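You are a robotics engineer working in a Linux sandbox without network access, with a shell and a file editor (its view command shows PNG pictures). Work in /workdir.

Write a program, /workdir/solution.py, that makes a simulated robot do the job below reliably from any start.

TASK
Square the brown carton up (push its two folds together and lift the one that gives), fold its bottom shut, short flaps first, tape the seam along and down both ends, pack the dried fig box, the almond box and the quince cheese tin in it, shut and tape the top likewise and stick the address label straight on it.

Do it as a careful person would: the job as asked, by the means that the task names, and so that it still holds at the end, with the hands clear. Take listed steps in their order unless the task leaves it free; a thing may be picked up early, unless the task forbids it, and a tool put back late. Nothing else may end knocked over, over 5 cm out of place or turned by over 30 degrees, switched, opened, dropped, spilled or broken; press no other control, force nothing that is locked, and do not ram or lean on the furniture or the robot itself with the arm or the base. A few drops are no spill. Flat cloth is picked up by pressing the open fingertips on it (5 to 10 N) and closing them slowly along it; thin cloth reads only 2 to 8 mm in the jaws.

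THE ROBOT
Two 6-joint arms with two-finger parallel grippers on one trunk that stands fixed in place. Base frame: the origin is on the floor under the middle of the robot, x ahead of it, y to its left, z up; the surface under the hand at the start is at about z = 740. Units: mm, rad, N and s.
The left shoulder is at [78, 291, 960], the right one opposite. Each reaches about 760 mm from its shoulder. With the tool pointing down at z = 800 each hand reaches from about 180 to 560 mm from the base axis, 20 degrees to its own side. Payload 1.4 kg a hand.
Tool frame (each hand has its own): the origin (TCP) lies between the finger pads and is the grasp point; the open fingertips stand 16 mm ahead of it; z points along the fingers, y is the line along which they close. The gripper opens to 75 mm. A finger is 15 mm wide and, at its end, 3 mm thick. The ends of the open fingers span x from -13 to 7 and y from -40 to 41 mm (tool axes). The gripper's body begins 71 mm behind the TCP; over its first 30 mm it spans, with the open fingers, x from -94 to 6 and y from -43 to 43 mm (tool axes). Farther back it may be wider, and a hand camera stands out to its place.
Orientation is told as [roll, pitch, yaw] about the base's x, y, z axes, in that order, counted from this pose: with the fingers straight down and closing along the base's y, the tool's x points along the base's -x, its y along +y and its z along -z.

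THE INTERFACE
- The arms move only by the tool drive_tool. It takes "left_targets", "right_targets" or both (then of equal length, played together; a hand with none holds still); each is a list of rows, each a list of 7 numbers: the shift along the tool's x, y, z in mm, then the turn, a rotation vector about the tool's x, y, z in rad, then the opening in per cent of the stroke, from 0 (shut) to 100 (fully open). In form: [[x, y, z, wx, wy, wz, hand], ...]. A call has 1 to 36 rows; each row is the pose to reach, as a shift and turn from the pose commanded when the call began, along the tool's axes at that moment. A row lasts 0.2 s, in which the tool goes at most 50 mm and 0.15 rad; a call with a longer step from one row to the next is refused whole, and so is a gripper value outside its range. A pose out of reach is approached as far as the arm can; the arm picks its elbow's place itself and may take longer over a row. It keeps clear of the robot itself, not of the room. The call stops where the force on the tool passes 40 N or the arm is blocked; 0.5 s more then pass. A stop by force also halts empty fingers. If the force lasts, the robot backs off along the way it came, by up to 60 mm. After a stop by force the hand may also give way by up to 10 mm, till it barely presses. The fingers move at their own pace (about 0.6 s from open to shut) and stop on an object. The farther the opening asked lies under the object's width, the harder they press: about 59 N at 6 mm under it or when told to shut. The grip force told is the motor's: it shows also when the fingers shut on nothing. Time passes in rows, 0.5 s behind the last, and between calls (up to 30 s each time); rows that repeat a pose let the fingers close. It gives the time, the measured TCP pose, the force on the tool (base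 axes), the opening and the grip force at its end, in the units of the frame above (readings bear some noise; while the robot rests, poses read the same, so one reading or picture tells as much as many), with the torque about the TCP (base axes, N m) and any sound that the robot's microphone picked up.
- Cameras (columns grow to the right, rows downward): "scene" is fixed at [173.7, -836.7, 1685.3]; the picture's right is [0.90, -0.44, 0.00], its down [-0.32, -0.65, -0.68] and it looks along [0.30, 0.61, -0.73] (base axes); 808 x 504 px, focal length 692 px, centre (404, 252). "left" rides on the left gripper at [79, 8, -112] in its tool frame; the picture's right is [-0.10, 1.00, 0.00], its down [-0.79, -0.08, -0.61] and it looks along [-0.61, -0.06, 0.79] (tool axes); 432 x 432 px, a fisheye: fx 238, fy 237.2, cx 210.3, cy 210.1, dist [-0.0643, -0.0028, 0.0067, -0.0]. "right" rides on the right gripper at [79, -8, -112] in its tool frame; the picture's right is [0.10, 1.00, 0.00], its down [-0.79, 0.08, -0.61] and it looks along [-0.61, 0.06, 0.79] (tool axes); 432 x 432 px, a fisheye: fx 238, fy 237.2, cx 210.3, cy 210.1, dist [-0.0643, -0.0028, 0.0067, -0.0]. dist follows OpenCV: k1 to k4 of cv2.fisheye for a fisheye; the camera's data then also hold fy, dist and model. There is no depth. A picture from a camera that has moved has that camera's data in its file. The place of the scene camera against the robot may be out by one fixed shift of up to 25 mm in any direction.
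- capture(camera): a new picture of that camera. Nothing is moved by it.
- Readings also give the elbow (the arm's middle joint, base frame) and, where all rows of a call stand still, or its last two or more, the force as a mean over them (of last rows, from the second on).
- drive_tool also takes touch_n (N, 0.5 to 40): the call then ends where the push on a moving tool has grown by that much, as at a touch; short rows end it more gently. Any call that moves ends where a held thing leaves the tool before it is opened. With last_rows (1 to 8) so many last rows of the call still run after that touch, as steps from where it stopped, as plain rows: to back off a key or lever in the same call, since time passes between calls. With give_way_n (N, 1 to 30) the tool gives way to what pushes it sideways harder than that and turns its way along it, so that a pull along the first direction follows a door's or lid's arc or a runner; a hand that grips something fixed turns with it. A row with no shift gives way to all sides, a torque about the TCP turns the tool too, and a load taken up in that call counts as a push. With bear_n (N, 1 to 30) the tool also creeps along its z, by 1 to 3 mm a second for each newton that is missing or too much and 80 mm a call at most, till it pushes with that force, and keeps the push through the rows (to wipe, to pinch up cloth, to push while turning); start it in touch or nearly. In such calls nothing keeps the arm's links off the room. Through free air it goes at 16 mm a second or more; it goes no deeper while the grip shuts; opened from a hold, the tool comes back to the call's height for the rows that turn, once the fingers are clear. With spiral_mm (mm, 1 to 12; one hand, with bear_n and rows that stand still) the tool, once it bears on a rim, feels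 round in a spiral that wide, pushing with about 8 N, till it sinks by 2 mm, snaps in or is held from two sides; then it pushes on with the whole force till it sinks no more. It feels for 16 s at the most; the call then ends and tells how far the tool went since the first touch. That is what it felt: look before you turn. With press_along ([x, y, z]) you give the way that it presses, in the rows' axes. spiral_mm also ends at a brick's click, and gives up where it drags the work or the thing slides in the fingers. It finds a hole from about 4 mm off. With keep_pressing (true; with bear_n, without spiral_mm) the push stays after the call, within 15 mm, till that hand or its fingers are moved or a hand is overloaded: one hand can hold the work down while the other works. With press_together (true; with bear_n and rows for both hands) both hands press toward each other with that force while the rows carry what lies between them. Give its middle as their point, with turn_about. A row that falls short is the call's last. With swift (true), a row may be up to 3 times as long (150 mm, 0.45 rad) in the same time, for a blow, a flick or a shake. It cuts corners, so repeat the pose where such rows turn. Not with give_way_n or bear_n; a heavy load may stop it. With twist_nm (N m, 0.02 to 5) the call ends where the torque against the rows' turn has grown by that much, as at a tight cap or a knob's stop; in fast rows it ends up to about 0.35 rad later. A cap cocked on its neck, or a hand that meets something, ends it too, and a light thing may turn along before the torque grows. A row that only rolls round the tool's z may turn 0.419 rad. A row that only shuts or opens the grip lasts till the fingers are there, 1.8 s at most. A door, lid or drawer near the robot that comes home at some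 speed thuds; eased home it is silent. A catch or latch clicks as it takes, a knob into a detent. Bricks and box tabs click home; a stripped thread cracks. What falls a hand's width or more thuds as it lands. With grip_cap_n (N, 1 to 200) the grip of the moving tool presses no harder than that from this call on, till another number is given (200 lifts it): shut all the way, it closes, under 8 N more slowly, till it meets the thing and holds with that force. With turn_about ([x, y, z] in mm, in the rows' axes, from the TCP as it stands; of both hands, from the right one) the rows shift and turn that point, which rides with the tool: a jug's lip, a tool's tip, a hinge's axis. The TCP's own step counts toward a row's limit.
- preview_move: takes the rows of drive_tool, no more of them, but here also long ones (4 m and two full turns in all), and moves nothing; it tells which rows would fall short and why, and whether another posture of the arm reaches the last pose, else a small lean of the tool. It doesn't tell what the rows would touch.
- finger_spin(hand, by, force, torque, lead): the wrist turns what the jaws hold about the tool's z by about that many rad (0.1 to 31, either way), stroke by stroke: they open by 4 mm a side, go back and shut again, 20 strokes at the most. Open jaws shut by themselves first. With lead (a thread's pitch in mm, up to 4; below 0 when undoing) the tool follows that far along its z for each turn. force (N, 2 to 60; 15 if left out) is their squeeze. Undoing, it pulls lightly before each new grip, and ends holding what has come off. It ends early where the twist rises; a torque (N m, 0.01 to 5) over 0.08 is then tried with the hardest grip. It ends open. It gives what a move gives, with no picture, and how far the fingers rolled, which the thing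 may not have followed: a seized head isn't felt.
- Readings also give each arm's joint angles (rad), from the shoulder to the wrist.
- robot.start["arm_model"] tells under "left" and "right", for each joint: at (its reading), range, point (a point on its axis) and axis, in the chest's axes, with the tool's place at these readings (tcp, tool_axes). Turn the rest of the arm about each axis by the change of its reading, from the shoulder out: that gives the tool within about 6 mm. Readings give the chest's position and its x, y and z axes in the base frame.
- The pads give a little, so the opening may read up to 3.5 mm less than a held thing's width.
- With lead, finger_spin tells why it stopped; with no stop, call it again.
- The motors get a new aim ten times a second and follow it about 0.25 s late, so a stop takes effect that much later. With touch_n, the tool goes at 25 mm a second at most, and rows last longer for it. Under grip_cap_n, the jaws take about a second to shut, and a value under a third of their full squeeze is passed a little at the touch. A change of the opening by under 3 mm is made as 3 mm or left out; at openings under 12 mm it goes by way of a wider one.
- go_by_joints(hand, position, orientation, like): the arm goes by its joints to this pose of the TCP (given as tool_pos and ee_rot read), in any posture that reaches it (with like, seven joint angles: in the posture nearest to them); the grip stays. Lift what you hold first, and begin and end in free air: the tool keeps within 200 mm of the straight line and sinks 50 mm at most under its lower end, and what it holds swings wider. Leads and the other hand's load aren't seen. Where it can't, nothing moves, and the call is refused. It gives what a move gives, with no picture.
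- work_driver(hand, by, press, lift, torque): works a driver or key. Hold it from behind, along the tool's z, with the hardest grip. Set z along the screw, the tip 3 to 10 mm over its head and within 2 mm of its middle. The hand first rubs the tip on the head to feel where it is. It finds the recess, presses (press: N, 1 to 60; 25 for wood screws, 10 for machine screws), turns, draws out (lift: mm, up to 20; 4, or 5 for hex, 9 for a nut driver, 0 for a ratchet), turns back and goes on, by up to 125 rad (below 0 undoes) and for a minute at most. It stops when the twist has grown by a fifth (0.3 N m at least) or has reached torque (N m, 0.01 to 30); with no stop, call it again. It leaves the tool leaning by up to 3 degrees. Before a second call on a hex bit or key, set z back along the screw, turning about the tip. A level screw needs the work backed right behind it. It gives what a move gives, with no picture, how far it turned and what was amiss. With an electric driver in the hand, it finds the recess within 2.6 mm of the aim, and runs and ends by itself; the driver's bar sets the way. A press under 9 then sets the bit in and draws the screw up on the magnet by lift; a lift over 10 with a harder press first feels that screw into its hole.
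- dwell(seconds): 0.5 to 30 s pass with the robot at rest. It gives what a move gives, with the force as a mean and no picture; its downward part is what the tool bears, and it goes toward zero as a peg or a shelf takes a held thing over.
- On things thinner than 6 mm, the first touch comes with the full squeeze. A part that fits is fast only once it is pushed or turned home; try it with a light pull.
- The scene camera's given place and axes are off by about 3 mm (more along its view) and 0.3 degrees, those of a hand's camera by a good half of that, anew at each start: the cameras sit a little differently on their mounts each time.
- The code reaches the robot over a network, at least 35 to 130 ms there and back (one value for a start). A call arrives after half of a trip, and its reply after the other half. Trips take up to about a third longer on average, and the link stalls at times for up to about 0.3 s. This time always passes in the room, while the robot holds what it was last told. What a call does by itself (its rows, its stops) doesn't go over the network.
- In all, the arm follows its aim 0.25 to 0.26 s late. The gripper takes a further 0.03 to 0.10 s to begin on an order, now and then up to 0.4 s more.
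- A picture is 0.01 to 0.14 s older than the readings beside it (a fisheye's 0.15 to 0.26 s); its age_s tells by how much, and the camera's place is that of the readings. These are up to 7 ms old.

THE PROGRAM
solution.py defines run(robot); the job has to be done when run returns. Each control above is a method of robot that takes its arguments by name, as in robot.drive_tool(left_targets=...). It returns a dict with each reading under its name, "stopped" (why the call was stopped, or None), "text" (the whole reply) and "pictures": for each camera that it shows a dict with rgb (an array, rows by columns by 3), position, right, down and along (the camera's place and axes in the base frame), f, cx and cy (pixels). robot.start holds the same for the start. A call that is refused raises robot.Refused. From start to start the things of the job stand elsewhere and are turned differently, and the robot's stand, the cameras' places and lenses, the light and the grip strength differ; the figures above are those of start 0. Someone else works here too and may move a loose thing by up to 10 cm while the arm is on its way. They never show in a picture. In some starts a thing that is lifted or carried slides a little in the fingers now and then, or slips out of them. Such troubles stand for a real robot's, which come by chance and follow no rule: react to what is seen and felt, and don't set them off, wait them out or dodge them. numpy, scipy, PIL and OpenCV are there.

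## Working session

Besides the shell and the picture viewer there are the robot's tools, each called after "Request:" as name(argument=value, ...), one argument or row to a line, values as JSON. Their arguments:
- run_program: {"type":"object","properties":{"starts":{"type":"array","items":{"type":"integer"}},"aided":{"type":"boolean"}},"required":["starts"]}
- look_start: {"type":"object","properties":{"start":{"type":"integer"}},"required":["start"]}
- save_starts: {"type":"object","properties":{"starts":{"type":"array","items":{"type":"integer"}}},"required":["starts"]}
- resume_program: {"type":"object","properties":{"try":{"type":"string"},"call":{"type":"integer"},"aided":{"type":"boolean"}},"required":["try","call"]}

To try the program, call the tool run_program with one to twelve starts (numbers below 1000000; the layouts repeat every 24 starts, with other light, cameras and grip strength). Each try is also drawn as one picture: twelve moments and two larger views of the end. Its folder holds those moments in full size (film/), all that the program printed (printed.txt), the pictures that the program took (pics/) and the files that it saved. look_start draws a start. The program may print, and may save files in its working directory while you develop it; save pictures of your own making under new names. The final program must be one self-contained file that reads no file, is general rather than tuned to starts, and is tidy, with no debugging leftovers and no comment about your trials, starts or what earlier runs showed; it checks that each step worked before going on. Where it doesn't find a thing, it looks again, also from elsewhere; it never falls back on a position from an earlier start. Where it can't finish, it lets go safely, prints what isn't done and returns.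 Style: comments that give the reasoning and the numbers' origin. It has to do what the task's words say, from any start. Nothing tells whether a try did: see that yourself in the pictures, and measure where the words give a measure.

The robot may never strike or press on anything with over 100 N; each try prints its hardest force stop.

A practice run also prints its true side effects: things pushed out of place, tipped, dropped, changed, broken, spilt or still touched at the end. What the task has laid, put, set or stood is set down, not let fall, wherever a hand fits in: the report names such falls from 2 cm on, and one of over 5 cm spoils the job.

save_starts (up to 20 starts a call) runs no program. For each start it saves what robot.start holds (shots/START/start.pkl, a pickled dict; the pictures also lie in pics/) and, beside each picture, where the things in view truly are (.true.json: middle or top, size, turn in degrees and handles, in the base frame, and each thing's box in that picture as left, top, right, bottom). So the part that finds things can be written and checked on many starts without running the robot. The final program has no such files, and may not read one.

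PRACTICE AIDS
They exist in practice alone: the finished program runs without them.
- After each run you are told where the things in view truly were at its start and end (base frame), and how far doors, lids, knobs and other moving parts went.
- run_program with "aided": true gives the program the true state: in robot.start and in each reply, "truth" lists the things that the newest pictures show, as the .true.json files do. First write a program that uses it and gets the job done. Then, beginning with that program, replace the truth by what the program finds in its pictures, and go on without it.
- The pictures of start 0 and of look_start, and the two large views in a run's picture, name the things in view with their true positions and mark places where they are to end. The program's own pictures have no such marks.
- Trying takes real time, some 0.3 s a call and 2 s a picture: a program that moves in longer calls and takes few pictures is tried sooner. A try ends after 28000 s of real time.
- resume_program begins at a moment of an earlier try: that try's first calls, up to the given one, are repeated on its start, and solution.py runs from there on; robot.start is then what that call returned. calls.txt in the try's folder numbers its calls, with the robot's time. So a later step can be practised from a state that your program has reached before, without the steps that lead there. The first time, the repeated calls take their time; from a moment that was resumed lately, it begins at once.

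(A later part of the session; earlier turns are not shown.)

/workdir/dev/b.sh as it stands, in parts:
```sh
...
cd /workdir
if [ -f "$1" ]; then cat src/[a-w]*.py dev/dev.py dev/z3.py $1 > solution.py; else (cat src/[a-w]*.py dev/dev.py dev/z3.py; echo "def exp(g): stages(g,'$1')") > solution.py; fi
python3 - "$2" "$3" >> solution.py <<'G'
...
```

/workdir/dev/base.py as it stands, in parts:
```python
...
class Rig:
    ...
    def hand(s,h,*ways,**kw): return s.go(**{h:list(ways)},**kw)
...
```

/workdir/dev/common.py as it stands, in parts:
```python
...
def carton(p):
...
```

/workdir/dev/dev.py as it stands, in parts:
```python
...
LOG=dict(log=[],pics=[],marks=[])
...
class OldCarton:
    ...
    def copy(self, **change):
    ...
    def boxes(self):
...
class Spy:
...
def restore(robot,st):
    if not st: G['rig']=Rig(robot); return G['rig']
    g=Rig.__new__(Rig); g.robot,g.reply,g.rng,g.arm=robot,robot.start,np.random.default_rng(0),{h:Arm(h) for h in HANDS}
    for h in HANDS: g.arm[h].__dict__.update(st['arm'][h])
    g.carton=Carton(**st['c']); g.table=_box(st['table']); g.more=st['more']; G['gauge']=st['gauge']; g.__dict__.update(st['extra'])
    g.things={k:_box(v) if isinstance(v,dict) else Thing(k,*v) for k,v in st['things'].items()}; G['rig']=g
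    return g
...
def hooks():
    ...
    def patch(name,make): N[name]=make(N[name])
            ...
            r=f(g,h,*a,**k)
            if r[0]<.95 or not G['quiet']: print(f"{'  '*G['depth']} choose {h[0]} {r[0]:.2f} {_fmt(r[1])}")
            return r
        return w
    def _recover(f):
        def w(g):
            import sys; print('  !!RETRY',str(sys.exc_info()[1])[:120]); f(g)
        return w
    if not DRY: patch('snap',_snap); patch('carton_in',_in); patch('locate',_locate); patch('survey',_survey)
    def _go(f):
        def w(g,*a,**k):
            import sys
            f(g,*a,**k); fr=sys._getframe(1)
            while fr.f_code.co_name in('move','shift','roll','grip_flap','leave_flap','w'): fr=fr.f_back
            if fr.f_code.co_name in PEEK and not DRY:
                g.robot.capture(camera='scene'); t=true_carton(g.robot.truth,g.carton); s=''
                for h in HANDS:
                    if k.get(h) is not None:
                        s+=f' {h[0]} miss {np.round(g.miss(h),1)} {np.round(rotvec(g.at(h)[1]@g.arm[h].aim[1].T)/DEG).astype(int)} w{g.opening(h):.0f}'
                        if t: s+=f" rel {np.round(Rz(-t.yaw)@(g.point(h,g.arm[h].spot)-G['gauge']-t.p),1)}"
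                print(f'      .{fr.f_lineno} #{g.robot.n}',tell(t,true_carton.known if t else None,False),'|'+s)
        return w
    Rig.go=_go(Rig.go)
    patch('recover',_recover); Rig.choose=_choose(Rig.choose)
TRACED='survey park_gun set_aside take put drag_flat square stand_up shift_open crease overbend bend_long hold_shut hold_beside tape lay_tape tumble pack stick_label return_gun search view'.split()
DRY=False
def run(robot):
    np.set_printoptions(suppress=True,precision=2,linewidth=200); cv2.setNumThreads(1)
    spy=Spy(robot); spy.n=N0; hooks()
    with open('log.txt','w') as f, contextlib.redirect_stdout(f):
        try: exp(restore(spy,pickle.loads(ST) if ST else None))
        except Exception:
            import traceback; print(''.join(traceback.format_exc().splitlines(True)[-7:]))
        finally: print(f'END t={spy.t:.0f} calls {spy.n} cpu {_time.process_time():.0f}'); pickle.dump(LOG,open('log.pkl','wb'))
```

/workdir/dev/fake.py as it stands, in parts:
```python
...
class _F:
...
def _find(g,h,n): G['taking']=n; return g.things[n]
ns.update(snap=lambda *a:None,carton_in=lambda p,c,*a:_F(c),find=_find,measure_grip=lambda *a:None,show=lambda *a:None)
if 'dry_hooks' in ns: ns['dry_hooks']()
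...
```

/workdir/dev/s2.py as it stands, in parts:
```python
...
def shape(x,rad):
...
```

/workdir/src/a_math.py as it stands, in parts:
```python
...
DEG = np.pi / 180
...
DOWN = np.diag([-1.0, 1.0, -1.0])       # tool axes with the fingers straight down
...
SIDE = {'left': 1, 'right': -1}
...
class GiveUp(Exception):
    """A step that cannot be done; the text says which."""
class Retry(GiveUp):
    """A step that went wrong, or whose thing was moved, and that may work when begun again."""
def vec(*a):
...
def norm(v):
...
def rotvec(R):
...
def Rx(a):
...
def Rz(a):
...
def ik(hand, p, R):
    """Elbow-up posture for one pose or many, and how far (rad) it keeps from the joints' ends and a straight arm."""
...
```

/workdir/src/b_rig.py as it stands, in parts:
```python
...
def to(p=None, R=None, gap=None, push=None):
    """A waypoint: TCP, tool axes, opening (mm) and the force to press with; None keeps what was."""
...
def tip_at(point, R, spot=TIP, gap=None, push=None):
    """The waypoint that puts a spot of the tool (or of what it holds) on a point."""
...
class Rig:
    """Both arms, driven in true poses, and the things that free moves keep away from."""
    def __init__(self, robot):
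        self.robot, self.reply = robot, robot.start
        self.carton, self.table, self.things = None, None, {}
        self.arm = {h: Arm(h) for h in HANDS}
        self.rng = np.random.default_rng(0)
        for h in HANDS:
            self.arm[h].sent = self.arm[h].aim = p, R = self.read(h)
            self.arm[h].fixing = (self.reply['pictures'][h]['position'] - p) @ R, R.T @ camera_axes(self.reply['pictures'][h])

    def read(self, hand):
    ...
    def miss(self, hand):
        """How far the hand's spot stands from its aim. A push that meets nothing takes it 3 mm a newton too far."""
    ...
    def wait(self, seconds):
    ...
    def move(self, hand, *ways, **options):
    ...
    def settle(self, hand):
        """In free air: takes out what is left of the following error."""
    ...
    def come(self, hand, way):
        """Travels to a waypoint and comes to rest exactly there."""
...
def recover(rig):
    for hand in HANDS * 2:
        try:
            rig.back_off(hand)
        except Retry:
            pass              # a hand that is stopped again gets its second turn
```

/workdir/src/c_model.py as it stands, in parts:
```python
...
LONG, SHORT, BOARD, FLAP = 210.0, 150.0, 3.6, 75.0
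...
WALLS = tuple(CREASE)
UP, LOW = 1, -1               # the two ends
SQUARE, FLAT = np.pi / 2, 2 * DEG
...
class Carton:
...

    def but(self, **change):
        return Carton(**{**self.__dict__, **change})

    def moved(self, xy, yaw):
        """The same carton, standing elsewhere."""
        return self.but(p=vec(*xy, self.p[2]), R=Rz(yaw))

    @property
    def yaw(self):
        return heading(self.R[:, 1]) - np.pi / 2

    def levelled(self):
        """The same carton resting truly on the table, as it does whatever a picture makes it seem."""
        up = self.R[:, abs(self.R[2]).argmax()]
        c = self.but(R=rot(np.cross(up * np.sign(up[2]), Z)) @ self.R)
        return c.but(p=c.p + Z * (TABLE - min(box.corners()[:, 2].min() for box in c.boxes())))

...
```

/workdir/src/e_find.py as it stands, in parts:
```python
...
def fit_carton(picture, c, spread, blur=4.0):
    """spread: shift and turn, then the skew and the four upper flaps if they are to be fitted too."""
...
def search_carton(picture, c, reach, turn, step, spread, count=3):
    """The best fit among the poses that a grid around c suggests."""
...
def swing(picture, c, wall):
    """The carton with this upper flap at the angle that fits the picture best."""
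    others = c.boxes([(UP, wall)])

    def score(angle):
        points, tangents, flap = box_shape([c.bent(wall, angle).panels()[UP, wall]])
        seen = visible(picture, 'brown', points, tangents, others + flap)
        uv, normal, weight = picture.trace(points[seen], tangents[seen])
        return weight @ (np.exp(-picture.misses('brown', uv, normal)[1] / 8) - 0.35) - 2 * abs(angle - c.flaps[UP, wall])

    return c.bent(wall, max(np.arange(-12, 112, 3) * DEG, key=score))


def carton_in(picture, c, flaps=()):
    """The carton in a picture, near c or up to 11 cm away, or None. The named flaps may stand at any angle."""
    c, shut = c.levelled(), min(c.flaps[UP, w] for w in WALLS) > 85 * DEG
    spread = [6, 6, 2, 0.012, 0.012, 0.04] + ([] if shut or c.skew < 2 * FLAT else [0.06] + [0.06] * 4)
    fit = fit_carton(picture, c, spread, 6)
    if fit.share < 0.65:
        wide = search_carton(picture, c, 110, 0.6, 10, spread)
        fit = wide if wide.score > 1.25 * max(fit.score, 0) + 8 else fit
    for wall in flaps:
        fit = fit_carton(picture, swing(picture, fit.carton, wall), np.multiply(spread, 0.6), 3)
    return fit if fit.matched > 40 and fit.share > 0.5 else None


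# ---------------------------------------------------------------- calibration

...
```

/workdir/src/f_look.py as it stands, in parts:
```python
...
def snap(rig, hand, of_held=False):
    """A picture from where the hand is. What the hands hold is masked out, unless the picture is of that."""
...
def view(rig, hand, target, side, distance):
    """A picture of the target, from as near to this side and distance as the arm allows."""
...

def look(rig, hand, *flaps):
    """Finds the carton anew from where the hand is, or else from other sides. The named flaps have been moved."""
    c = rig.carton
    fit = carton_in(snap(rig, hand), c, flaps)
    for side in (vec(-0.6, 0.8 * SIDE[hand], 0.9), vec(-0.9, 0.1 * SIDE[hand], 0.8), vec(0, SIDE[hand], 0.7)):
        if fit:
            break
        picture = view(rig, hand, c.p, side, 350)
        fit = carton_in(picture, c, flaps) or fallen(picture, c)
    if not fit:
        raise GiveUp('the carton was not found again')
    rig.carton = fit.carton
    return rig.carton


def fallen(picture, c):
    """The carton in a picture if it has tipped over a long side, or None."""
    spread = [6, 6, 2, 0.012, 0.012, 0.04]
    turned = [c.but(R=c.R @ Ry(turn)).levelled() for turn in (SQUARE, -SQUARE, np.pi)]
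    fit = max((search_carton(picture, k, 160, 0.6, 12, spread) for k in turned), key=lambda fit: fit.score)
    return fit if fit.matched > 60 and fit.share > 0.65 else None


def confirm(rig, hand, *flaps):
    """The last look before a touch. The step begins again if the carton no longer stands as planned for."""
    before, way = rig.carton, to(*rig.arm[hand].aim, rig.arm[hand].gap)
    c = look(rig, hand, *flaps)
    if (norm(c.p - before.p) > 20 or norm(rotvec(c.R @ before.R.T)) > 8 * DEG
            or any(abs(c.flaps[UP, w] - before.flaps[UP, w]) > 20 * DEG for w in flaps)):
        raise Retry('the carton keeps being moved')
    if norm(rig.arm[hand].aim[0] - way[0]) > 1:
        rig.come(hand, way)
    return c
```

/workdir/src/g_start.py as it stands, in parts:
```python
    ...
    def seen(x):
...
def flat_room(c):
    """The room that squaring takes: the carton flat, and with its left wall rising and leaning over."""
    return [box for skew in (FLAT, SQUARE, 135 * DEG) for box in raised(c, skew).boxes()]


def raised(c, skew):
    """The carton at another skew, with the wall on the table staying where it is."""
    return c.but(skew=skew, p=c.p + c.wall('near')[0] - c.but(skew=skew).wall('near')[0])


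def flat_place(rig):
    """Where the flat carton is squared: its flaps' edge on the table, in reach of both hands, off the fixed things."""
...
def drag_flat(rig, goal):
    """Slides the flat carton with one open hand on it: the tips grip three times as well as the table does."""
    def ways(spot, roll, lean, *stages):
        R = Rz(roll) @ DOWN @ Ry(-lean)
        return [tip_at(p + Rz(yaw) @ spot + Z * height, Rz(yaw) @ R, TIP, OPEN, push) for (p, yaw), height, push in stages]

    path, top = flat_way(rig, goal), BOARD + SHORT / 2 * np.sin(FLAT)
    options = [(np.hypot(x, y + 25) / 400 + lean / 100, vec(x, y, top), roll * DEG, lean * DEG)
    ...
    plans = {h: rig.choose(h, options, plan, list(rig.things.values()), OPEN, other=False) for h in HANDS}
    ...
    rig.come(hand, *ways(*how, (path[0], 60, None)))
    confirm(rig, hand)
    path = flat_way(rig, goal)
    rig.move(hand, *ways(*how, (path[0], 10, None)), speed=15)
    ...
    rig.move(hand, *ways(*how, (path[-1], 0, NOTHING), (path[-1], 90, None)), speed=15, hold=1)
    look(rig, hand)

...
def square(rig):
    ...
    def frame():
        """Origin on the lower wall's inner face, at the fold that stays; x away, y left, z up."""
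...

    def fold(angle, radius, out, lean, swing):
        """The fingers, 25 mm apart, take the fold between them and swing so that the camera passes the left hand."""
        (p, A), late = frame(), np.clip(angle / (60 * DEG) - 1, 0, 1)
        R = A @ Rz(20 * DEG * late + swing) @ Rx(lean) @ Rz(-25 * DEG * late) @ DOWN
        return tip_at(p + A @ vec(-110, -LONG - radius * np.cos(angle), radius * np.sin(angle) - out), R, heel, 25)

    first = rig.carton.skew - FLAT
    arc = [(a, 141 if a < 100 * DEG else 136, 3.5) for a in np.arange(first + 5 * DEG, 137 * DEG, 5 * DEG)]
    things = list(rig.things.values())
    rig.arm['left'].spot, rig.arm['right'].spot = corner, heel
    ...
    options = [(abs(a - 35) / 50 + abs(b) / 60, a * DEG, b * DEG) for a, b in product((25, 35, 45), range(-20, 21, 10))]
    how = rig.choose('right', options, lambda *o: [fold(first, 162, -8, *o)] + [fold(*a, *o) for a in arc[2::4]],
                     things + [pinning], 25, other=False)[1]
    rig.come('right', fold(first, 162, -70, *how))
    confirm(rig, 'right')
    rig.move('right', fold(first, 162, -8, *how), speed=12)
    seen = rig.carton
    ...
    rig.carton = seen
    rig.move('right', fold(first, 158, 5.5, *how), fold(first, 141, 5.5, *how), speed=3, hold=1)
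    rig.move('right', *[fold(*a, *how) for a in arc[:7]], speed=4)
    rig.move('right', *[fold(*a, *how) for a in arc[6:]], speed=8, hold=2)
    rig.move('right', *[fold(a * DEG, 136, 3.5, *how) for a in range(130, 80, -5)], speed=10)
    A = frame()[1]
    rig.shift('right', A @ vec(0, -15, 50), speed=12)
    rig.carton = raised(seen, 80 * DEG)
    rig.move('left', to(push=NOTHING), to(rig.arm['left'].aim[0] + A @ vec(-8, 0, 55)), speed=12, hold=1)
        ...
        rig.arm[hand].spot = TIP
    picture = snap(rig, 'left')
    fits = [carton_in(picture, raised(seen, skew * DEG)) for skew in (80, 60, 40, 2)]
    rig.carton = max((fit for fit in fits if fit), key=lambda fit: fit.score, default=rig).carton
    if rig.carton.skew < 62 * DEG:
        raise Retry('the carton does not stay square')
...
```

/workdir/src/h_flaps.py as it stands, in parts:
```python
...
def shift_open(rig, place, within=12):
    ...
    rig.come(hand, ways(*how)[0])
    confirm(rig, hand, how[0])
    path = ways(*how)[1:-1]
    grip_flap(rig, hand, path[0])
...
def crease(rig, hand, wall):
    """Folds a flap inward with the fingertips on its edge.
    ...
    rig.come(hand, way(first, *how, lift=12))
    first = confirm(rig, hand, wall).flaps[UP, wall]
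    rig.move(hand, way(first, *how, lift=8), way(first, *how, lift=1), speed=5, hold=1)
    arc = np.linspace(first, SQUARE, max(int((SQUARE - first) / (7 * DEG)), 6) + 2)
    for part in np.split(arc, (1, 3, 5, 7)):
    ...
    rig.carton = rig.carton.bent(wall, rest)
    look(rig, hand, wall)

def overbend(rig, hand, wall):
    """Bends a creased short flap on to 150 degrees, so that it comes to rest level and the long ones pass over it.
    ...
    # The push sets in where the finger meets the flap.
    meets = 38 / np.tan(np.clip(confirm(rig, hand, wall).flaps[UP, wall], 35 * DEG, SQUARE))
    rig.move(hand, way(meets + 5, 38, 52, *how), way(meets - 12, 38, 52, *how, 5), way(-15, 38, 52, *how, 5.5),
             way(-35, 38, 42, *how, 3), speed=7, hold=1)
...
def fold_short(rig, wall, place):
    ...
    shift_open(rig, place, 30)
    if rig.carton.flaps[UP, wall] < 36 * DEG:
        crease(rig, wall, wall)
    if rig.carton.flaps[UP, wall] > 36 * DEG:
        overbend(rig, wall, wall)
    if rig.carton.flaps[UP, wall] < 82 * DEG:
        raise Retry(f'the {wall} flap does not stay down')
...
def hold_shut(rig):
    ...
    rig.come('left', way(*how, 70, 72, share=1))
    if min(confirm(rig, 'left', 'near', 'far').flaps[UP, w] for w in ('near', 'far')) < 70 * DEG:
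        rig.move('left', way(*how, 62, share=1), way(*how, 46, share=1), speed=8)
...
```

```bash
cd /workdir && export OMP_NUM_THREADS=1 && python3 - <<'E'
def sub(f,a,b):
    s=open(f).read(); assert s.count(a)==1,(f,a,s.count(a)); open(f,'w').write(s.replace(a,b))
sub('dev/dev.py',"    Rig.go=_go(Rig.go)\n","""    Rig.go=_go(Rig.go)
    def _play(f):
        def w(g,rows):
            import sys
            f(g,rows); fr=sys._getframe(1); who=[]
            while fr and len(who)<5: who.append(fr.f_code.co_name); fr=fr.f_back
            for h in rows:
                a=g.arm[h]; LOG.setdefault('plays',[]).append(dict(n=g.robot.n,h=h,who=who,sent=ik(h,*a.sent)[0],read=ik(h,*g.read(h))[0],sense=a.sense.copy(),trim=a.trim.copy(),push=a.push.copy(),load=a.load,miss=g.miss(h),width=a.width))
        return w
    Rig.play=_play(Rig.play)
""")
# squaring
sub('src/g_start.py',"""    def fold(angle, radius, out, lean, swing):
        \"\"\"The fingers, 25 mm apart, take the fold between them and swing so that the camera passes the left hand.\"\"\"
        (p, A), late = frame(), np.clip(angle / (60 * DEG) - 1, 0, 1)
        R = A @ Rz(20 * DEG * late + swing) @ Rx(lean) @ Rz(-25 * DEG * late) @ DOWN
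        return tip_at(p + A @ vec(-110, -LONG - radius * np.cos(angle), radius * np.sin(angle) - out), R, heel, 25)

    first = rig.carton.skew - FLAT
    arc = [(a, 141 if a < 100 * DEG else 136, 3.5) for a in np.arange(first + 5 * DEG, 137 * DEG, 5 * DEG)]
""","""    def fold(angle, radius, out, push, lean, swing):
        \"\"\"The fingers, 25 mm apart, take the fold between them and swing so that the camera passes the left hand.\"\"\"
        (p, A), late = frame(), np.clip(angle / (60 * DEG) - 1, 0, 1)
        R = A @ Rz(20 * DEG * late + swing) @ Rx(lean) @ Rz(-25 * DEG * late) @ DOWN
        outward = vec(0, -np.cos(angle), np.sin(angle))
        return tip_at(p + A @ (vec(-110, -LONG, -out) + radius * outward), R, heel, 25, -push * A @ outward)

    # While the fold lies low it would slip off the slanting finger, but for the push toward the other fold.
    first = rig.carton.skew - FLAT
    arc = [(a, 141 if a < 100 * DEG else 136, 3.5, np.interp(a / DEG, [20, 55], [3.5, 0]))
           for a in np.arange(first + 5 * DEG, 137 * DEG, 5 * DEG)]
""")
sub('src/g_start.py',"[fold(first, 162, -8, *o)] +","[fold(first, 162, -8, 0, *o)] +")
sub('src/g_start.py',"fold(first, 162, -70, *how)","fold(first, 162, -70, 0, *how)")
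sub('src/g_start.py',"rig.move('right', fold(first, 162, -8, *how), speed=12)","rig.move('right', fold(first, 162, -8, 0, *how), speed=12)")
sub('src/g_start.py',"fold(first, 158, 5.5, *how), fold(first, 141, 5.5, *how), speed=3","fold(first, 158, 5.5, 0, *how), fold(first, 143, 5.5, 0, *how), fold(first, 141, 5, 3.5, *how), speed=3")
sub('src/g_start.py',"""    rig.move('right', *[fold(a * DEG, 136, 3.5, *how)""","""    rig.wait(30)              # a crease that is held bent springs back less
    rig.move('right', *[fold(a * DEG, 136, 3.5, 0, *how)""")
sub('src/g_start.py',"""    picture = snap(rig, 'left')
    fits = [carton_in(picture, raised(seen, skew * DEG)) for skew in (80, 60, 40, 2)]
    rig.carton = max((fit for fit in fits if fit), key=lambda fit: fit.score, default=rig).carton
    if rig.carton.skew < 62 * DEG:""","""    if look(rig, 'right').skew < 62 * DEG:""")
sub('src/g_start.py',"rig.carton = raised(seen, 80 * DEG)","rig.carton = seen.raised(80 * DEG)")
sub('src/g_start.py',"raised(c, skew).boxes()","c.raised(skew).boxes()")
sub('src/g_start.py','''def raised(c, skew):
    """The carton at another skew, with the wall on the table staying where it is."""
    return c.but(skew=skew, p=c.p + c.wall('near')[0] - c.but(skew=skew).wall('near')[0])


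''','')
sub('src/c_model.py','''    @property
    def yaw(self):''','''    def raised(self, skew):
        """The lying carton at another skew, with the wall on the table staying where it is."""
        return self.but(skew=skew, p=self.p + self.wall('near')[0] - self.but(skew=skew).wall('near')[0])

    @property
    def yaw(self):''')
# looking
s=open('src/f_look.py').read()
a=s.index('def look(rig'); b=s.index('def fallen(')
s=s[:a]+'''def look(rig, hand):
    """Finds the carton anew. From the side and not too high up, the angles of all flaps show best."""
    c = rig.carton
    for side in (vec(-0.45, 0.8 * SIDE[hand], 0.75), vec(-0.9, 0.1 * SIDE[hand], 0.9), vec(0, SIDE[hand], 0.7)):
        picture = view(rig, hand, c.p + 20 * Z, side, 360)
        fit = carton_in(picture, c, rig.touched) or fallen(picture, c)
        if fit:
            rig.carton, rig.touched = fit.carton, set()
            return rig.carton
    raise GiveUp('the carton was not found again')


'''+s[b:]
a=s.index('def confirm(')
s=s[:a]+'''def confirm(rig, hand):
    """The last look before a touch, from where the hand is: its camera then errs as its fingertips do.

    The step begins again if the carton no longer stands as planned for.
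    """
    before, way = rig.carton, to(*rig.arm[hand].aim, rig.arm[hand].gap)
    fit = carton_near(snap(rig, hand), before)
    c = rig.carton = fit.carton if fit else look(rig, hand)
    if norm(c.p - before.p) > 20 or norm(rotvec(c.R @ before.R.T)) > 8 * DEG:
        raise Retry('the carton keeps being moved')
    if not fit:
        rig.come(hand, way)
    return c
'''
open('src/f_look.py','w').write(s)
s=open('src/e_find.py').read()
a=s.index('def carton_in('); b=s.index('# ---------------------------------------------------------------- calibration')
s=s[:a]+'''def leeway(c, skew, flaps):
    """How far the carton may be off when it was last seen or set down. A shut or flat one keeps its shape."""
    rigid = min(c.flaps[UP, w] for w in WALLS) > 85 * DEG or c.skew < 2 * FLAT
    return [6, 6, 2, 0.012, 0.012, 0.04] + ([] if rigid else [skew] + [flaps] * 4)


def carton_near(picture, c):
    """The carton in a close view, or None if it is not about where and as it was."""
    fit = fit_carton(picture, c.levelled(), leeway(c, 0.015, 0.03), 6)
    return fit if fit.matched > 50 and fit.share > 0.6 else None


def carton_in(picture, c, flaps=()):
    """The carton in a view of all of it, up to 11 cm from c, or None. The named flaps may stand at any angle."""
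    c, shapes = c.levelled(), []
    if max(c.flaps.values()) < 60 * DEG:      # till a flap is folded in, nothing holds it square
        shapes = ([c.but(skew=skew * DEG) for skew in (72, 84, 96)] if c.R[2, 2] > 0.7 else
                  [c.raised(skew * DEG) for skew in (2, 25, 45, 65, 85)])
    fit = max((fit_carton(picture, k, leeway(k, 0.06, 0.06), 6) for k in [c] + shapes), key=lambda fit: fit.score)
    if fit.share < 0.72:
        wide = max((search_carton(picture, k, 110, 0.6, 10, leeway(k, 0.1, 0.06)) for k in [c] + shapes[1::3]),
                   key=lambda fit: fit.score)
        fit = wide if wide.score > 1.15 * max(fit.score, 0) + 5 else fit
    for wall in sorted(flaps):
        fit = fit_carton(picture, swing(picture, fit.carton, wall), np.multiply(leeway(c, 0.06, 0.06), 0.6), 3)
    return fit if fit.matched > 70 and fit.share > 0.6 else None


'''+s[b:]
s=s.replace("np.arange(-12, 112, 3) * DEG","np.arange(-15, 160, 3) * DEG")
open('src/e_find.py','w').write(s)
sub('src/b_rig.py',"        self.carton, self.table, self.things = None, None, {}\n","        self.carton, self.table, self.things = None, None, {}\n        self.touched = set()            # the flaps that may have been bent since they were last seen\n")
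sub('src/b_rig.py',"""            pass              # a hand that is stopped again gets its second turn""","""            pass              # a hand that is stopped again gets its second turn
    look(rig, 'left' if rig.arm['right'].holding or rig.arm['left'].aim[0][1] < 200 else 'right')""")
s=open('src/h_flaps.py').read()
s=s.replace("    confirm(rig, hand, how[0])\n","    confirm(rig, hand)\n")
s=s.replace("    first = confirm(rig, hand, wall).flaps[UP, wall]\n","    first = confirm(rig, hand).flaps[UP, wall]\n    rig.touched.add(wall)\n")
s=s.replace("confirm(rig, hand, wall).flaps[UP, wall], 35 * DEG, SQUARE))\n","confirm(rig, hand).flaps[UP, wall], 35 * DEG, SQUARE))\n    rig.touched.add(wall)\n")
s=s.replace("look(rig, hand, wall)","look(rig, hand)")
s=s.replace("""    if min(confirm(rig, 'left', 'near', 'far').flaps[UP, w] for w in ('near', 'far')) < 70 * DEG:""","""    c = confirm(rig, 'left')
    rig.touched |= {'near', 'far'}
    if min(c.flaps[UP, 'near'], c.flaps[UP, 'far']) < 70 * DEG:""")
s=s.replace("""    if rig.carton.flaps[UP, wall] < 36 * DEG:
        crease(rig, wall, wall)
    if rig.carton.flaps[UP, wall] > 36 * DEG:
        overbend(rig, wall, wall)
    if rig.carton.flaps[UP, wall] < 82 * DEG:""","""    if rig.carton.flaps[UP, wall] < 41 * DEG:
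        crease(rig, wall, wall)
    if 41 * DEG < rig.carton.flaps[UP, wall] < 82 * DEG:
        overbend(rig, wall, wall)
    if rig.carton.flaps[UP, wall] < 82 * DEG:""")
s=s.replace("""    rig.move(hand, way(first, *how, lift=8), way(first, *how, lift=1), speed=5, hold=1)
""","""    rig.move(hand, way(first, *how, lift=8), way(first, *how, lift=4), speed=5, hold=1)
    rig.settle(hand)
    rig.move(hand, way(first, *how, lift=0))
""")
open('src/h_flaps.py','w').write(s)
sub('dev/dev.py',"patch('carton_in',_in);","patch('carton_in',_in); patch('carton_near',_in);")
sub('dev/dev.py',"g.robot,g.reply,g.rng,g.arm=","g.touched=set(); g.robot,g.reply,g.rng,g.arm=")
sub('dev/dev.py'," return_gun search view'"," return_gun search'")
sub('dev/fake.py',"carton_in=lambda p,c,*a:_F(c),","carton_in=lambda p,c,*a:_F(c),carton_near=lambda p,c,*a:_F(c),")
E
grep -n "confirm(\|look(rig" src/*.py | grep -v "^src/f_look" | cut -c1-120; PEEK="" dev/b.sh blong && python3 dev/fake.py -q 0 | tail -22
```

```text
src/b_rig.py:418:    look(rig, 'left' if rig.arm['right'].holding or rig.arm['left'].aim[0][1] < 200 else 'right')
src/g_start.py:199:    confirm(rig, hand)
src/g_start.py:208:    look(rig, hand)
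src/g_start.py:252:    confirm(rig, 'right')
src/g_start.py:256:    confirm(rig, 'left')
src/g_start.py:274:    if look(rig, 'right').skew < 62 * DEG:
src/g_start.py:303:    confirm(rig, hand)
src/g_start.py:311:    look(rig, hand)
src/h_flaps.py:57:    confirm(rig, hand)
src/h_flaps.py:65:    if not stands_at(look(rig, hand), place, 20):
src/h_flaps.py:97:    first = confirm(rig, hand).flaps[UP, wall]
src/h_flaps.py:112:    look(rig, hand)
src/h_flaps.py:132:    meets = 38 / np.tan(np.clip(confirm(rig, hand).flaps[UP, wall], 35 * DEG, SQUARE))
src/h_flaps.py:140:    look(rig, hand)
src/h_flaps.py:174:    first = confirm(rig, hand).flaps[UP, wall]
src/h_flaps.py:183:    look(rig, hand)
src/h_flaps.py:220:    c = confirm(rig, 'left')
src/j_turn.py:47:    confirm(rig, 'right')
src/j_turn.py:58:    look(rig, 'right')
src/k_pack.py:40:    confirm(rig, hand)
src/k_pack.py:51:    look(rig, hand)
src/l_label.py:41:    look(rig, 'right')
  put left fig@[390 235]169 t=52 #31
drag_flat carton@[ 470 -120] t=62 #37
square  t=82 #46
stand_up [442 -80] 7d t=164 #65
   choose r -125.00 (-1 20d 52d 40)
== mark open call 79 t=196 cpu 4
shift_open ([442 -80] 7d) 30 t=196 #79
crease right right t=196 #79
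overbend right right t=224 #93
   choose r 0.80 (8d -30)
shift_open ([442 -80] 7d) 30 t=265 #103
crease left left t=265 #103
overbend left left t=297 #119
   choose l 0.45 (16d -35)
== mark bshort call 127 t=335 cpu 5
shift_open ([442 -80] 7d) 20 t=335 #127
bend_long far t=335 #127
   choose r -333.33 (-1 60d 70 85d)
shift_open ([442 -80] 7d) 20 t=379 #140
crease right near t=379 #140
== mark blong call 155 t=409 cpu 6
sim 409 cpu 6
```

Request:
run_program(
  starts=[0,4,7,3],
  aided=true,
)

```text
start 0: the program ran to its end; ended at 511 s after 227 calls; force stops 0; side effects: none; picture: runs/062_start0/film.png
truly, at the start (base frame, mm): dried fig box middle [366.0, 179.0, 758.0], turned -112.0 degrees; brown carton inside top [440.0, -5.0, 818.0], turned -90.0 degrees; almond box middle [435.0, 340.0, 757.0], turned -50.0 degrees; quince cheese tin middle [385.0, -335.0, 762.0], turned -90.0 degrees; address label middle [595.0, 250.0, 815.0], turned -90.0 degrees; brown carton back bottom flap middle [396.0, -155.0, 751.0], turned to 0.0 degrees (shut 90.0, open 0.0); brown carton right bottom flap middle [400.0, -185.0, 744.0], turned to -0.0 degrees (shut 90.0, open 0.0); brown carton front bottom flap middle [396.0, -5.0, 742.0], turned to 0.0 degrees (shut 90.0, open 0.0); brown carton left bottom flap middle [400.0, 25.0, 748.0], turned to 0.0 degrees (shut 90.0, open 0.0); brown carton back wall middle [490.0, -155.0, 751.0], turned to 178.0 degrees (shut 90.0, open 0.0); brown carton right wall middle [490.0, -185.0, 744.0], turned to 2.0 degrees (shut 90.0, open 0.0); brown carton left wall middle [490.0, 25.0, 748.0], turned to 2.0 degrees (shut 90.0, open 0.0); brown carton back top flap middle [584.0, -155.0, 751.0], turned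 to 0.0 degrees (shut 90.0, open 0.0); brown carton right top flap middle [580.0, -185.0, 744.0], turned to -0.0 degrees (shut 90.0, open 0.0); brown carton front top flap middle [584.0, -5.0, 742.0], turned to 0.0 degrees (shut 90.0, open 0.0); brown carton left top flap middle [580.0, 25.0, 748.0], turned to 0.0 degrees (shut 90.0, open 0.0)
truly, at the end (base frame, mm): brown carton middle [368.0, -67.0, 871.0], turned -86.0 degrees; dried fig box middle [383.0, 237.0, 758.0], turned -10.0 degrees; brown carton inside top [445.0, -62.0, 921.0], turned -86.0 degrees; almond box middle [435.0, 340.0, 757.0], turned -50.0 degrees; quince cheese tin middle [363.0, -411.0, 762.0], turned 10.0 degrees; address label middle [595.0, 250.0, 815.0], turned -90.0 degrees; brown carton right bottom flap middle [452.0, -133.0, 920.0], turned to 94.1 degrees (shut 90.0, open 0.0); brown carton right wall middle [453.0, -171.0, 871.0], turned to 87.4 degrees (shut 90.0, open 0.0); brown carton front bottom flap middle [396.0, -65.0, 953.0], turned to 46.6 degrees (shut 90.0, open 0.0); brown carton back bottom flap middle [499.0, -64.0, 958.0], turned to 37.2 degrees (shut 90.0, open 0.0); brown carton right top flap middle [453.0, -171.0, 782.0], turned to 0.0 degrees (shut 90.0, open 0.0); brown carton left bottom flap middle [438.0, 4.0, 919.0], turned to 95.9 degrees (shut 90.0, open 0.0); brown carton back wall middle [522.0, -62.0, 871.0], turned to 92.6 degrees (shut 90.0, open 0.0); brown carton front top flap middle [369.0, -67.0, 778.0], turned to 1.2 degrees (shut 90.0, open 0.0); brown carton left wall middle [437.0, 42.0, 871.0], turned to 87.4 degrees (shut 90.0, open 0.0); brown carton back top flap middle [521.0, -62.0, 778.0], turned to 0.8 degrees (shut 90.0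, open 0.0)
truly, parts that move: brown carton back bottom flap turns from 90 (shut) to 0 (open) degrees: 0 at the start, -15.5 to 70.9 on the way, 37.2 at the end; brown carton right bottom flap turns from 90 (shut) to 0 (open) degrees: -0 at the start, -0 to 155.1 on the way, 94.1 at the end; brown carton front bottom flap turns from 90 (shut) to 0 (open) degrees: 0 at the start, -1.3 to 90.5 on the way, 46.6 at the end; brown carton left bottom flap turns from 90 (shut) to 0 (open) degrees: 0 at the start, 0 to 157.5 on the way, 95.9 at the end; brown carton back wall turns from 90 (shut) to 0 (open) degrees: 178 at the start, 45.6 to 178 on the way, 92.6 at the end; brown carton right wall turns from 90 (shut) to 0 (open) degrees: 2 at the start, 2 to 134.4 on the way, 87.4 at the end; brown carton left wall turns from 90 (shut) to 0 (open) degrees: 2 at the start, 2 to 134.4 on the way, 87.4 at the end; brown carton back top flap turns from 90 (shut) to 0 (open) degrees: 0 at the start, 0 to 3.8 on the way, 0.8 at the end

start 4: the program ran to its end; ended at 529 s after 233 calls; force stops 0; side effects: none; picture: runs/062_start4/film.png
truly, at the start (base frame, mm): dried fig box middle [434.0, 231.0, 758.0], turned 115.0 degrees; brown carton inside top [345.0, 7.0, 818.0], turned -105.0 degrees; almond box middle [365.0, 349.0, 757.0], turned 23.0 degrees; quince cheese tin middle [297.0, -309.0, 762.0], turned -113.0 degrees; address label middle [572.0, 267.0, 815.0], turned -70.0 degrees; brown carton back wall middle [355.0, -151.0, 751.0], turned to 178.0 degrees (shut 90.0, open 0.0); brown carton back bottom flap middle [264.0, -127.0, 751.0], turned to 0.0 degrees (shut 90.0, open 0.0); brown carton right wall middle [347.0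, -180.0, 744.0], turned to 2.0 degrees (shut 90.0, open 0.0); brown carton right bottom flap middle [260.0, -157.0, 744.0], turned to -0.0 degrees (shut 90.0, open 0.0); brown carton back top flap middle [446.0, -175.0, 751.0], turned to 0.0 degrees (shut 90.0, open 0.0); brown carton right top flap middle [434.0, -203.0, 744.0], turned to -0.0 degrees (shut 90.0, open 0.0); brown carton front bottom flap middle [302.0, 18.0, 742.0], turned to 0.0 degrees (shut 90.0, open 0.0); brown carton left wall middle [401.0, 23.0, 748.0], turned to 2.0 degrees (shut 90.0, open 0.0); brown carton left bottom flap middle [314.0, 46.0, 748.0], turned to 0.0 degrees (shut 90.0, open 0.0); brown carton front top flap middle [484.0, -30.0, 742.0], turned to 0.0 degrees (shut 90.0, open 0.0); brown carton left top flap middle [488.0, 0.0, 748.0], turned to 0.0 degrees (shut 90.0, open 0.0)
truly, at the end (base frame, mm): brown carton middle [378.0, -63.0, 871.0], turned -87.0 degrees; dried fig box middle [306.0, 242.0, 758.0], turned 165.0 degrees; brown carton inside top [455.0, -59.0, 921.0], turned -87.0 degrees; almond box middle [365.0, 349.0, 757.0], turned 23.0 degrees; quince cheese tin middle [311.0, -403.0, 762.0], turned -39.0 degrees; address label middle [572.0, 267.0, 815.0], turned -70.0 degrees; brown carton right bottom flap middle [460.0, -130.0, 920.0], turned to 94.2 degrees (shut 90.0, open 0.0); brown carton right wall middle [461.0, -168.0, 871.0], turned to 87.8 degrees (shut 90.0, open 0.0); brown carton front bottom flap middle [406.0, -61.0, 954.0], turned to 45.9 degrees (shut 90.0, open 0.0); brown carton back bottom flap middle [509.0, -61.0, 957.0], turned to 37.7 degrees (shut 90.0, open 0.0); brown carton right top flap middle [461.0, -168.0, 782.0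], turned to -0.0 degrees (shut 90.0, open 0.0); brown carton left bottom flap middle [450.0, 7.0, 919.0], turned to 97.0 degrees (shut 90.0, open 0.0); brown carton back wall middle [532.0, -60.0, 871.0], turned to 92.2 degrees (shut 90.0, open 0.0); brown carton front top flap middle [379.0, -63.0, 778.0], turned to 0.6 degrees (shut 90.0, open 0.0); brown carton left wall middle [449.0, 45.0, 871.0], turned to 87.8 degrees (shut 90.0, open 0.0); label feeder middle [596.0, 276.0, 777.0], turned -70.0 degrees
truly, parts that move: brown carton back wall turns from 90 (shut) to 0 (open) degrees: 178 at the start, 47.4 to 178 on the way, 92.2 at the end; brown carton back bottom flap turns from 90 (shut) to 0 (open) degrees: 0 at the start, -14 to 71.2 on the way, 37.7 at the end; brown carton right wall turns from 90 (shut) to 0 (open) degrees: 2 at the start, 2 to 132.6 on the way, 87.8 at the end; brown carton right bottom flap turns from 90 (shut) to 0 (open) degrees: -0 at the start, -0 to 156.7 on the way, 94.2 at the end; brown carton back top flap turns from 90 (shut) to 0 (open) degrees: 0 at the start, 0 to 1.2 on the way, 1.1 at the end; brown carton right top flap turns from 90 (shut) to 0 (open) degrees: -0 at the start, -0 to -0 on the way, -0 at the end; brown carton front bottom flap turns from 90 (shut) to 0 (open) degrees: 0 at the start, -2.7 to 90.6 on the way, 45.9 at the end; brown carton left wall turns from 90 (shut) to 0 (open) degrees: 2 at the start, 2 to 132.6 on the way, 87.8 at the end

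start 7: the program ran to its end; ended at 485 s after 211 calls; force stops 0; side effects: none; picture: runs/062_start7/film.png
truly, at the start (base frame, mm): brown carton middle [426.0, 23.0, 742.0], turned -96.0 degrees; dried fig box middle [354.0, 251.0, 758.0], turned -103.0 degrees; brown carton inside top [377.0, 29.0, 818.0], turned -96.0 degrees; almond box middle [325.0, 392.0, 757.0], turned -41.0 degrees; quince cheese tin middle [341.0, -250.0, 762.0], turned -82.0 degrees; address label middle [542.0, 301.0, 815.0], turned -115.0 degrees; brown carton back bottom flap middle [317.0, -116.0, 751.0], turned to 0.0 degrees (shut 90.0, open 0.0); brown carton right bottom flap middle [318.0, -146.0, 744.0], turned to -0.0 degrees (shut 90.0, open 0.0); brown carton back wall middle [411.0, -126.0, 751.0], turned to 178.0 degrees (shut 90.0, open 0.0); brown carton right wall middle [407.0, -156.0, 744.0], turned to 2.0 degrees (shut 90.0, open 0.0); brown carton front bottom flap middle [333.0, 33.0, 742.0], turned to 0.0 degrees (shut 90.0, open 0.0); brown carton left bottom flap middle [340.0, 63.0, 748.0], turned to 0.0 degrees (shut 90.0, open 0.0); label feeder middle [566.0, 291.0, 777.0], turned -115.0 degrees; brown carton left wall middle [429.0, 53.0, 748.0], turned to 2.0 degrees (shut 90.0, open 0.0); brown carton back top flap middle [504.0, -135.0, 751.0], turned to 0.0 degrees (shut 90.0, open 0.0); brown carton right top flap middle [497.0, -165.0, 744.0], turned to -0.0 degrees (shut 90.0, open 0.0)
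truly, at the end (base frame, mm): brown carton middle [365.0, -74.0, 871.0], turned -85.0 degrees; dried fig box middle [354.0, 251.0, 758.0], turned -103.0 degrees; brown carton inside top [442.0, -67.0, 921.0], turned -85.0 degrees; almond box middle [325.0, 392.0, 757.0], turned -41.0 degrees; quince cheese tin middle [347.0, -410.0, 762.0], turned -3.0 degrees; address label middle [542.0, 301.0, 815.0], turned -115.0 degrees; brown carton right bottom flap middle [449.0, -139.0, 920.0], turned to 94.3 degrees (shut 90.0, open 0.0); brown carton right wall middle [451.0, -177.0, 871.0], turned to 87.8 degrees (shut 90.0, open 0.0); brown carton front bottom flap middle [393.0, -71.0, 954.0], turned to 46.0 degrees (shut 90.0, open 0.0); brown carton back bottom flap middle [496.0, -68.0, 958.0], turned to 37.2 degrees (shut 90.0, open 0.0); brown carton right top flap middle [451.0, -177.0, 782.0], turned to 0.0 degrees (shut 90.0, open 0.0); brown carton left bottom flap middle [435.0, -2.0, 921.0], turned to 94.1 degrees (shut 90.0, open 0.0); brown carton back wall middle [519.0, -66.0, 871.0], turned to 92.2 degrees (shut 90.0, open 0.0); brown carton front top flap middle [366.0, -74.0, 778.0], turned to 0.7 degrees (shut 90.0, open 0.0); brown carton left wall middle [433.0, 36.0, 871.0], turned to 87.8 degrees (shut 90.0, open 0.0); label feeder middle [566.0, 291.0, 777.0], turned -115.0 degrees
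truly, parts that move: brown carton back bottom flap turns from 90 (shut) to 0 (open) degrees: 0 at the start, -15.7 to 71 on the way, 37.2 at the end; brown carton right bottom flap turns from 90 (shut) to 0 (open) degrees: -0 at the start, -0 to 155.2 on the way, 94.3 at the end; brown carton back wall turns from 90 (shut) to 0 (open) degrees: 178 at the start, 45 to 178 on the way, 92.2 at the end; brown carton right wall turns from 90 (shut) to 0 (open) degrees: 2 at the start, 2 to 135 on the way, 87.8 at the end; brown carton front bottom flap turns from 90 (shut) to 0 (open) degrees: 0 at the start, -1.4 to 90.5 on the way, 46 at the end; brown carton left bottom flap turns from 90 (shut) to 0 (open) degrees: 0 at the start, 0 to 154.6 on the way, 94.1 at the end; brown carton left wall turns from 90 (shut) to 0 (open) degrees: 2 at the start, 2 to 135 on the way, 87.8 at the end; brown carton back top flap turns from 90 (shut) to 0 (open) degrees: 0 at the start, 0 to 2.1 on the way, 0.9 at the end

start 3: the program ran to its end; ended at 602 s after 272 calls; force stops 0; side effects: none; picture: runs/062_start3/film.png
truly, at the start (base frame, mm): dried fig box middle [381.0, 88.0, 758.0], turned -175.0 degrees; brown carton inside top [435.0, -66.0, 818.0], turned -108.0 degrees; almond box middle [359.0, 218.0, 757.0], turned 131.0 degrees; quince cheese tin middle [338.0, -350.0, 762.0], turned -105.0 degrees; address label middle [486.0, 229.0, 815.0], turned -59.0 degrees; brown carton back bottom flap middle [347.0, -195.0, 751.0], turned to 0.0 degrees (shut 90.0, open 0.0); brown carton back wall middle [436.0, -224.0, 751.0], turned to 178.0 degrees (shut 90.0, open 0.0); brown carton front bottom flap middle [393.0, -53.0, 742.0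], turned to 0.0 degrees (shut 90.0, open 0.0); brown carton left bottom flap middle [405.0, -25.0, 748.0], turned to 0.0 degrees (shut 90.0, open 0.0); brown carton back top flap middle [525.0, -253.0, 751.0], turned to 0.0 degrees (shut 90.0, open 0.0); brown carton left wall middle [491.0, -53.0, 748.0], turned to 2.0 degrees (shut 90.0, open 0.0); label feeder middle [508.0, 243.0, 777.0], turned -59.0 degrees; brown carton front top flap middle [571.0, -110.0, 742.0], turned to 0.0 degrees (shut 90.0, open 0.0); brown carton left top flap middle [577.0, -80.0, 748.0], turned to 0.0 degrees (shut 90.0, open 0.0); red tape gun middle [514.0, -507.0, 769.0], turned 25.0 degrees; leaflet middle [767.0, -110.0, 873.0], turned -108.0 degrees
truly, at the end (base frame, mm): brown carton middle [346.0, -75.0, 871.0], turned -85.0 degrees; dried fig box middle [447.0, 437.0, 758.0], turned 138.0 degrees; brown carton inside top [422.0, -68.0, 921.0], turned -85.0 degrees; almond box middle [344.0, 360.0, 757.0], turned -169.0 degrees; quince cheese tin middle [318.0, -435.0, 762.0], turned -42.0 degrees; address label middle [486.0, 229.0, 815.0], turned -59.0 degrees; brown carton right bottom flap middle [430.0, -139.0, 920.0], turned to 94.3 degrees (shut 90.0, open 0.0); brown carton right wall middle [432.0, -177.0, 871.0], turned to 87.9 degrees (shut 90.0, open 0.0); brown carton front bottom flap middle [373.0, -72.0, 954.0], turned to 46.3 degrees (shut 90.0, open 0.0); brown carton back bottom flap middle [476.0, -68.0, 957.0], turned to 37.7 degrees (shut 90.0, open 0.0); brown carton right top flap middle [432.0, -177.0, 782.0], turned to -0.0 degrees (shut 90.0, open 0.0); brown carton left bottom flap middle [415.0, -2.0, 920.0], turned to 95.0 degrees (shut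 90.0, open 0.0); brown carton back wall middle [499.0, -66.0, 871.0], turned to 92.1 degrees (shut 90.0, open 0.0); brown carton front top flap middle [346.0, -75.0, 778.0], turned to 0.3 degrees (shut 90.0, open 0.0); label feeder middle [508.0, 243.0, 777.0], turned -59.0 degrees; brown carton left wall middle [413.0, 36.0, 871.0], turned to 87.9 degrees (shut 90.0, open 0.0)
truly, parts that move: brown carton back bottom flap turns from 90 (shut) to 0 (open) degrees: 0 at the start, -10.1 to 71.2 on the way, 37.7 at the end; brown carton back wall turns from 90 (shut) to 0 (open) degrees: 178 at the start, 45 to 178 on the way, 92.1 at the end; brown carton front bottom flap turns from 90 (shut) to 0 (open) degrees: 0 at the start, -1.4 to 90.4 on the way, 46.3 at the end; brown carton left bottom flap turns from 90 (shut) to 0 (open) degrees: 0 at the start, 0 to 156.4 on the way, 95 at the end; brown carton back top flap turns from 90 (shut) to 0 (open) degrees: 0 at the start, 0 to 3.7 on the way, 1.1 at the end; brown carton left wall turns from 90 (shut) to 0 (open) degrees: 2 at the start, 2 to 135 on the way, 87.9 at the end; brown carton front top flap turns from 90 (shut) to 0 (open) degrees: 0 at the start, -2.5 to 1.2 on the way, 0.3 at the end; brown carton left top flap turns from 90 (shut) to 0 (open) degrees: 0 at the start, 0 to 0 on the way, -0 at the end
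```

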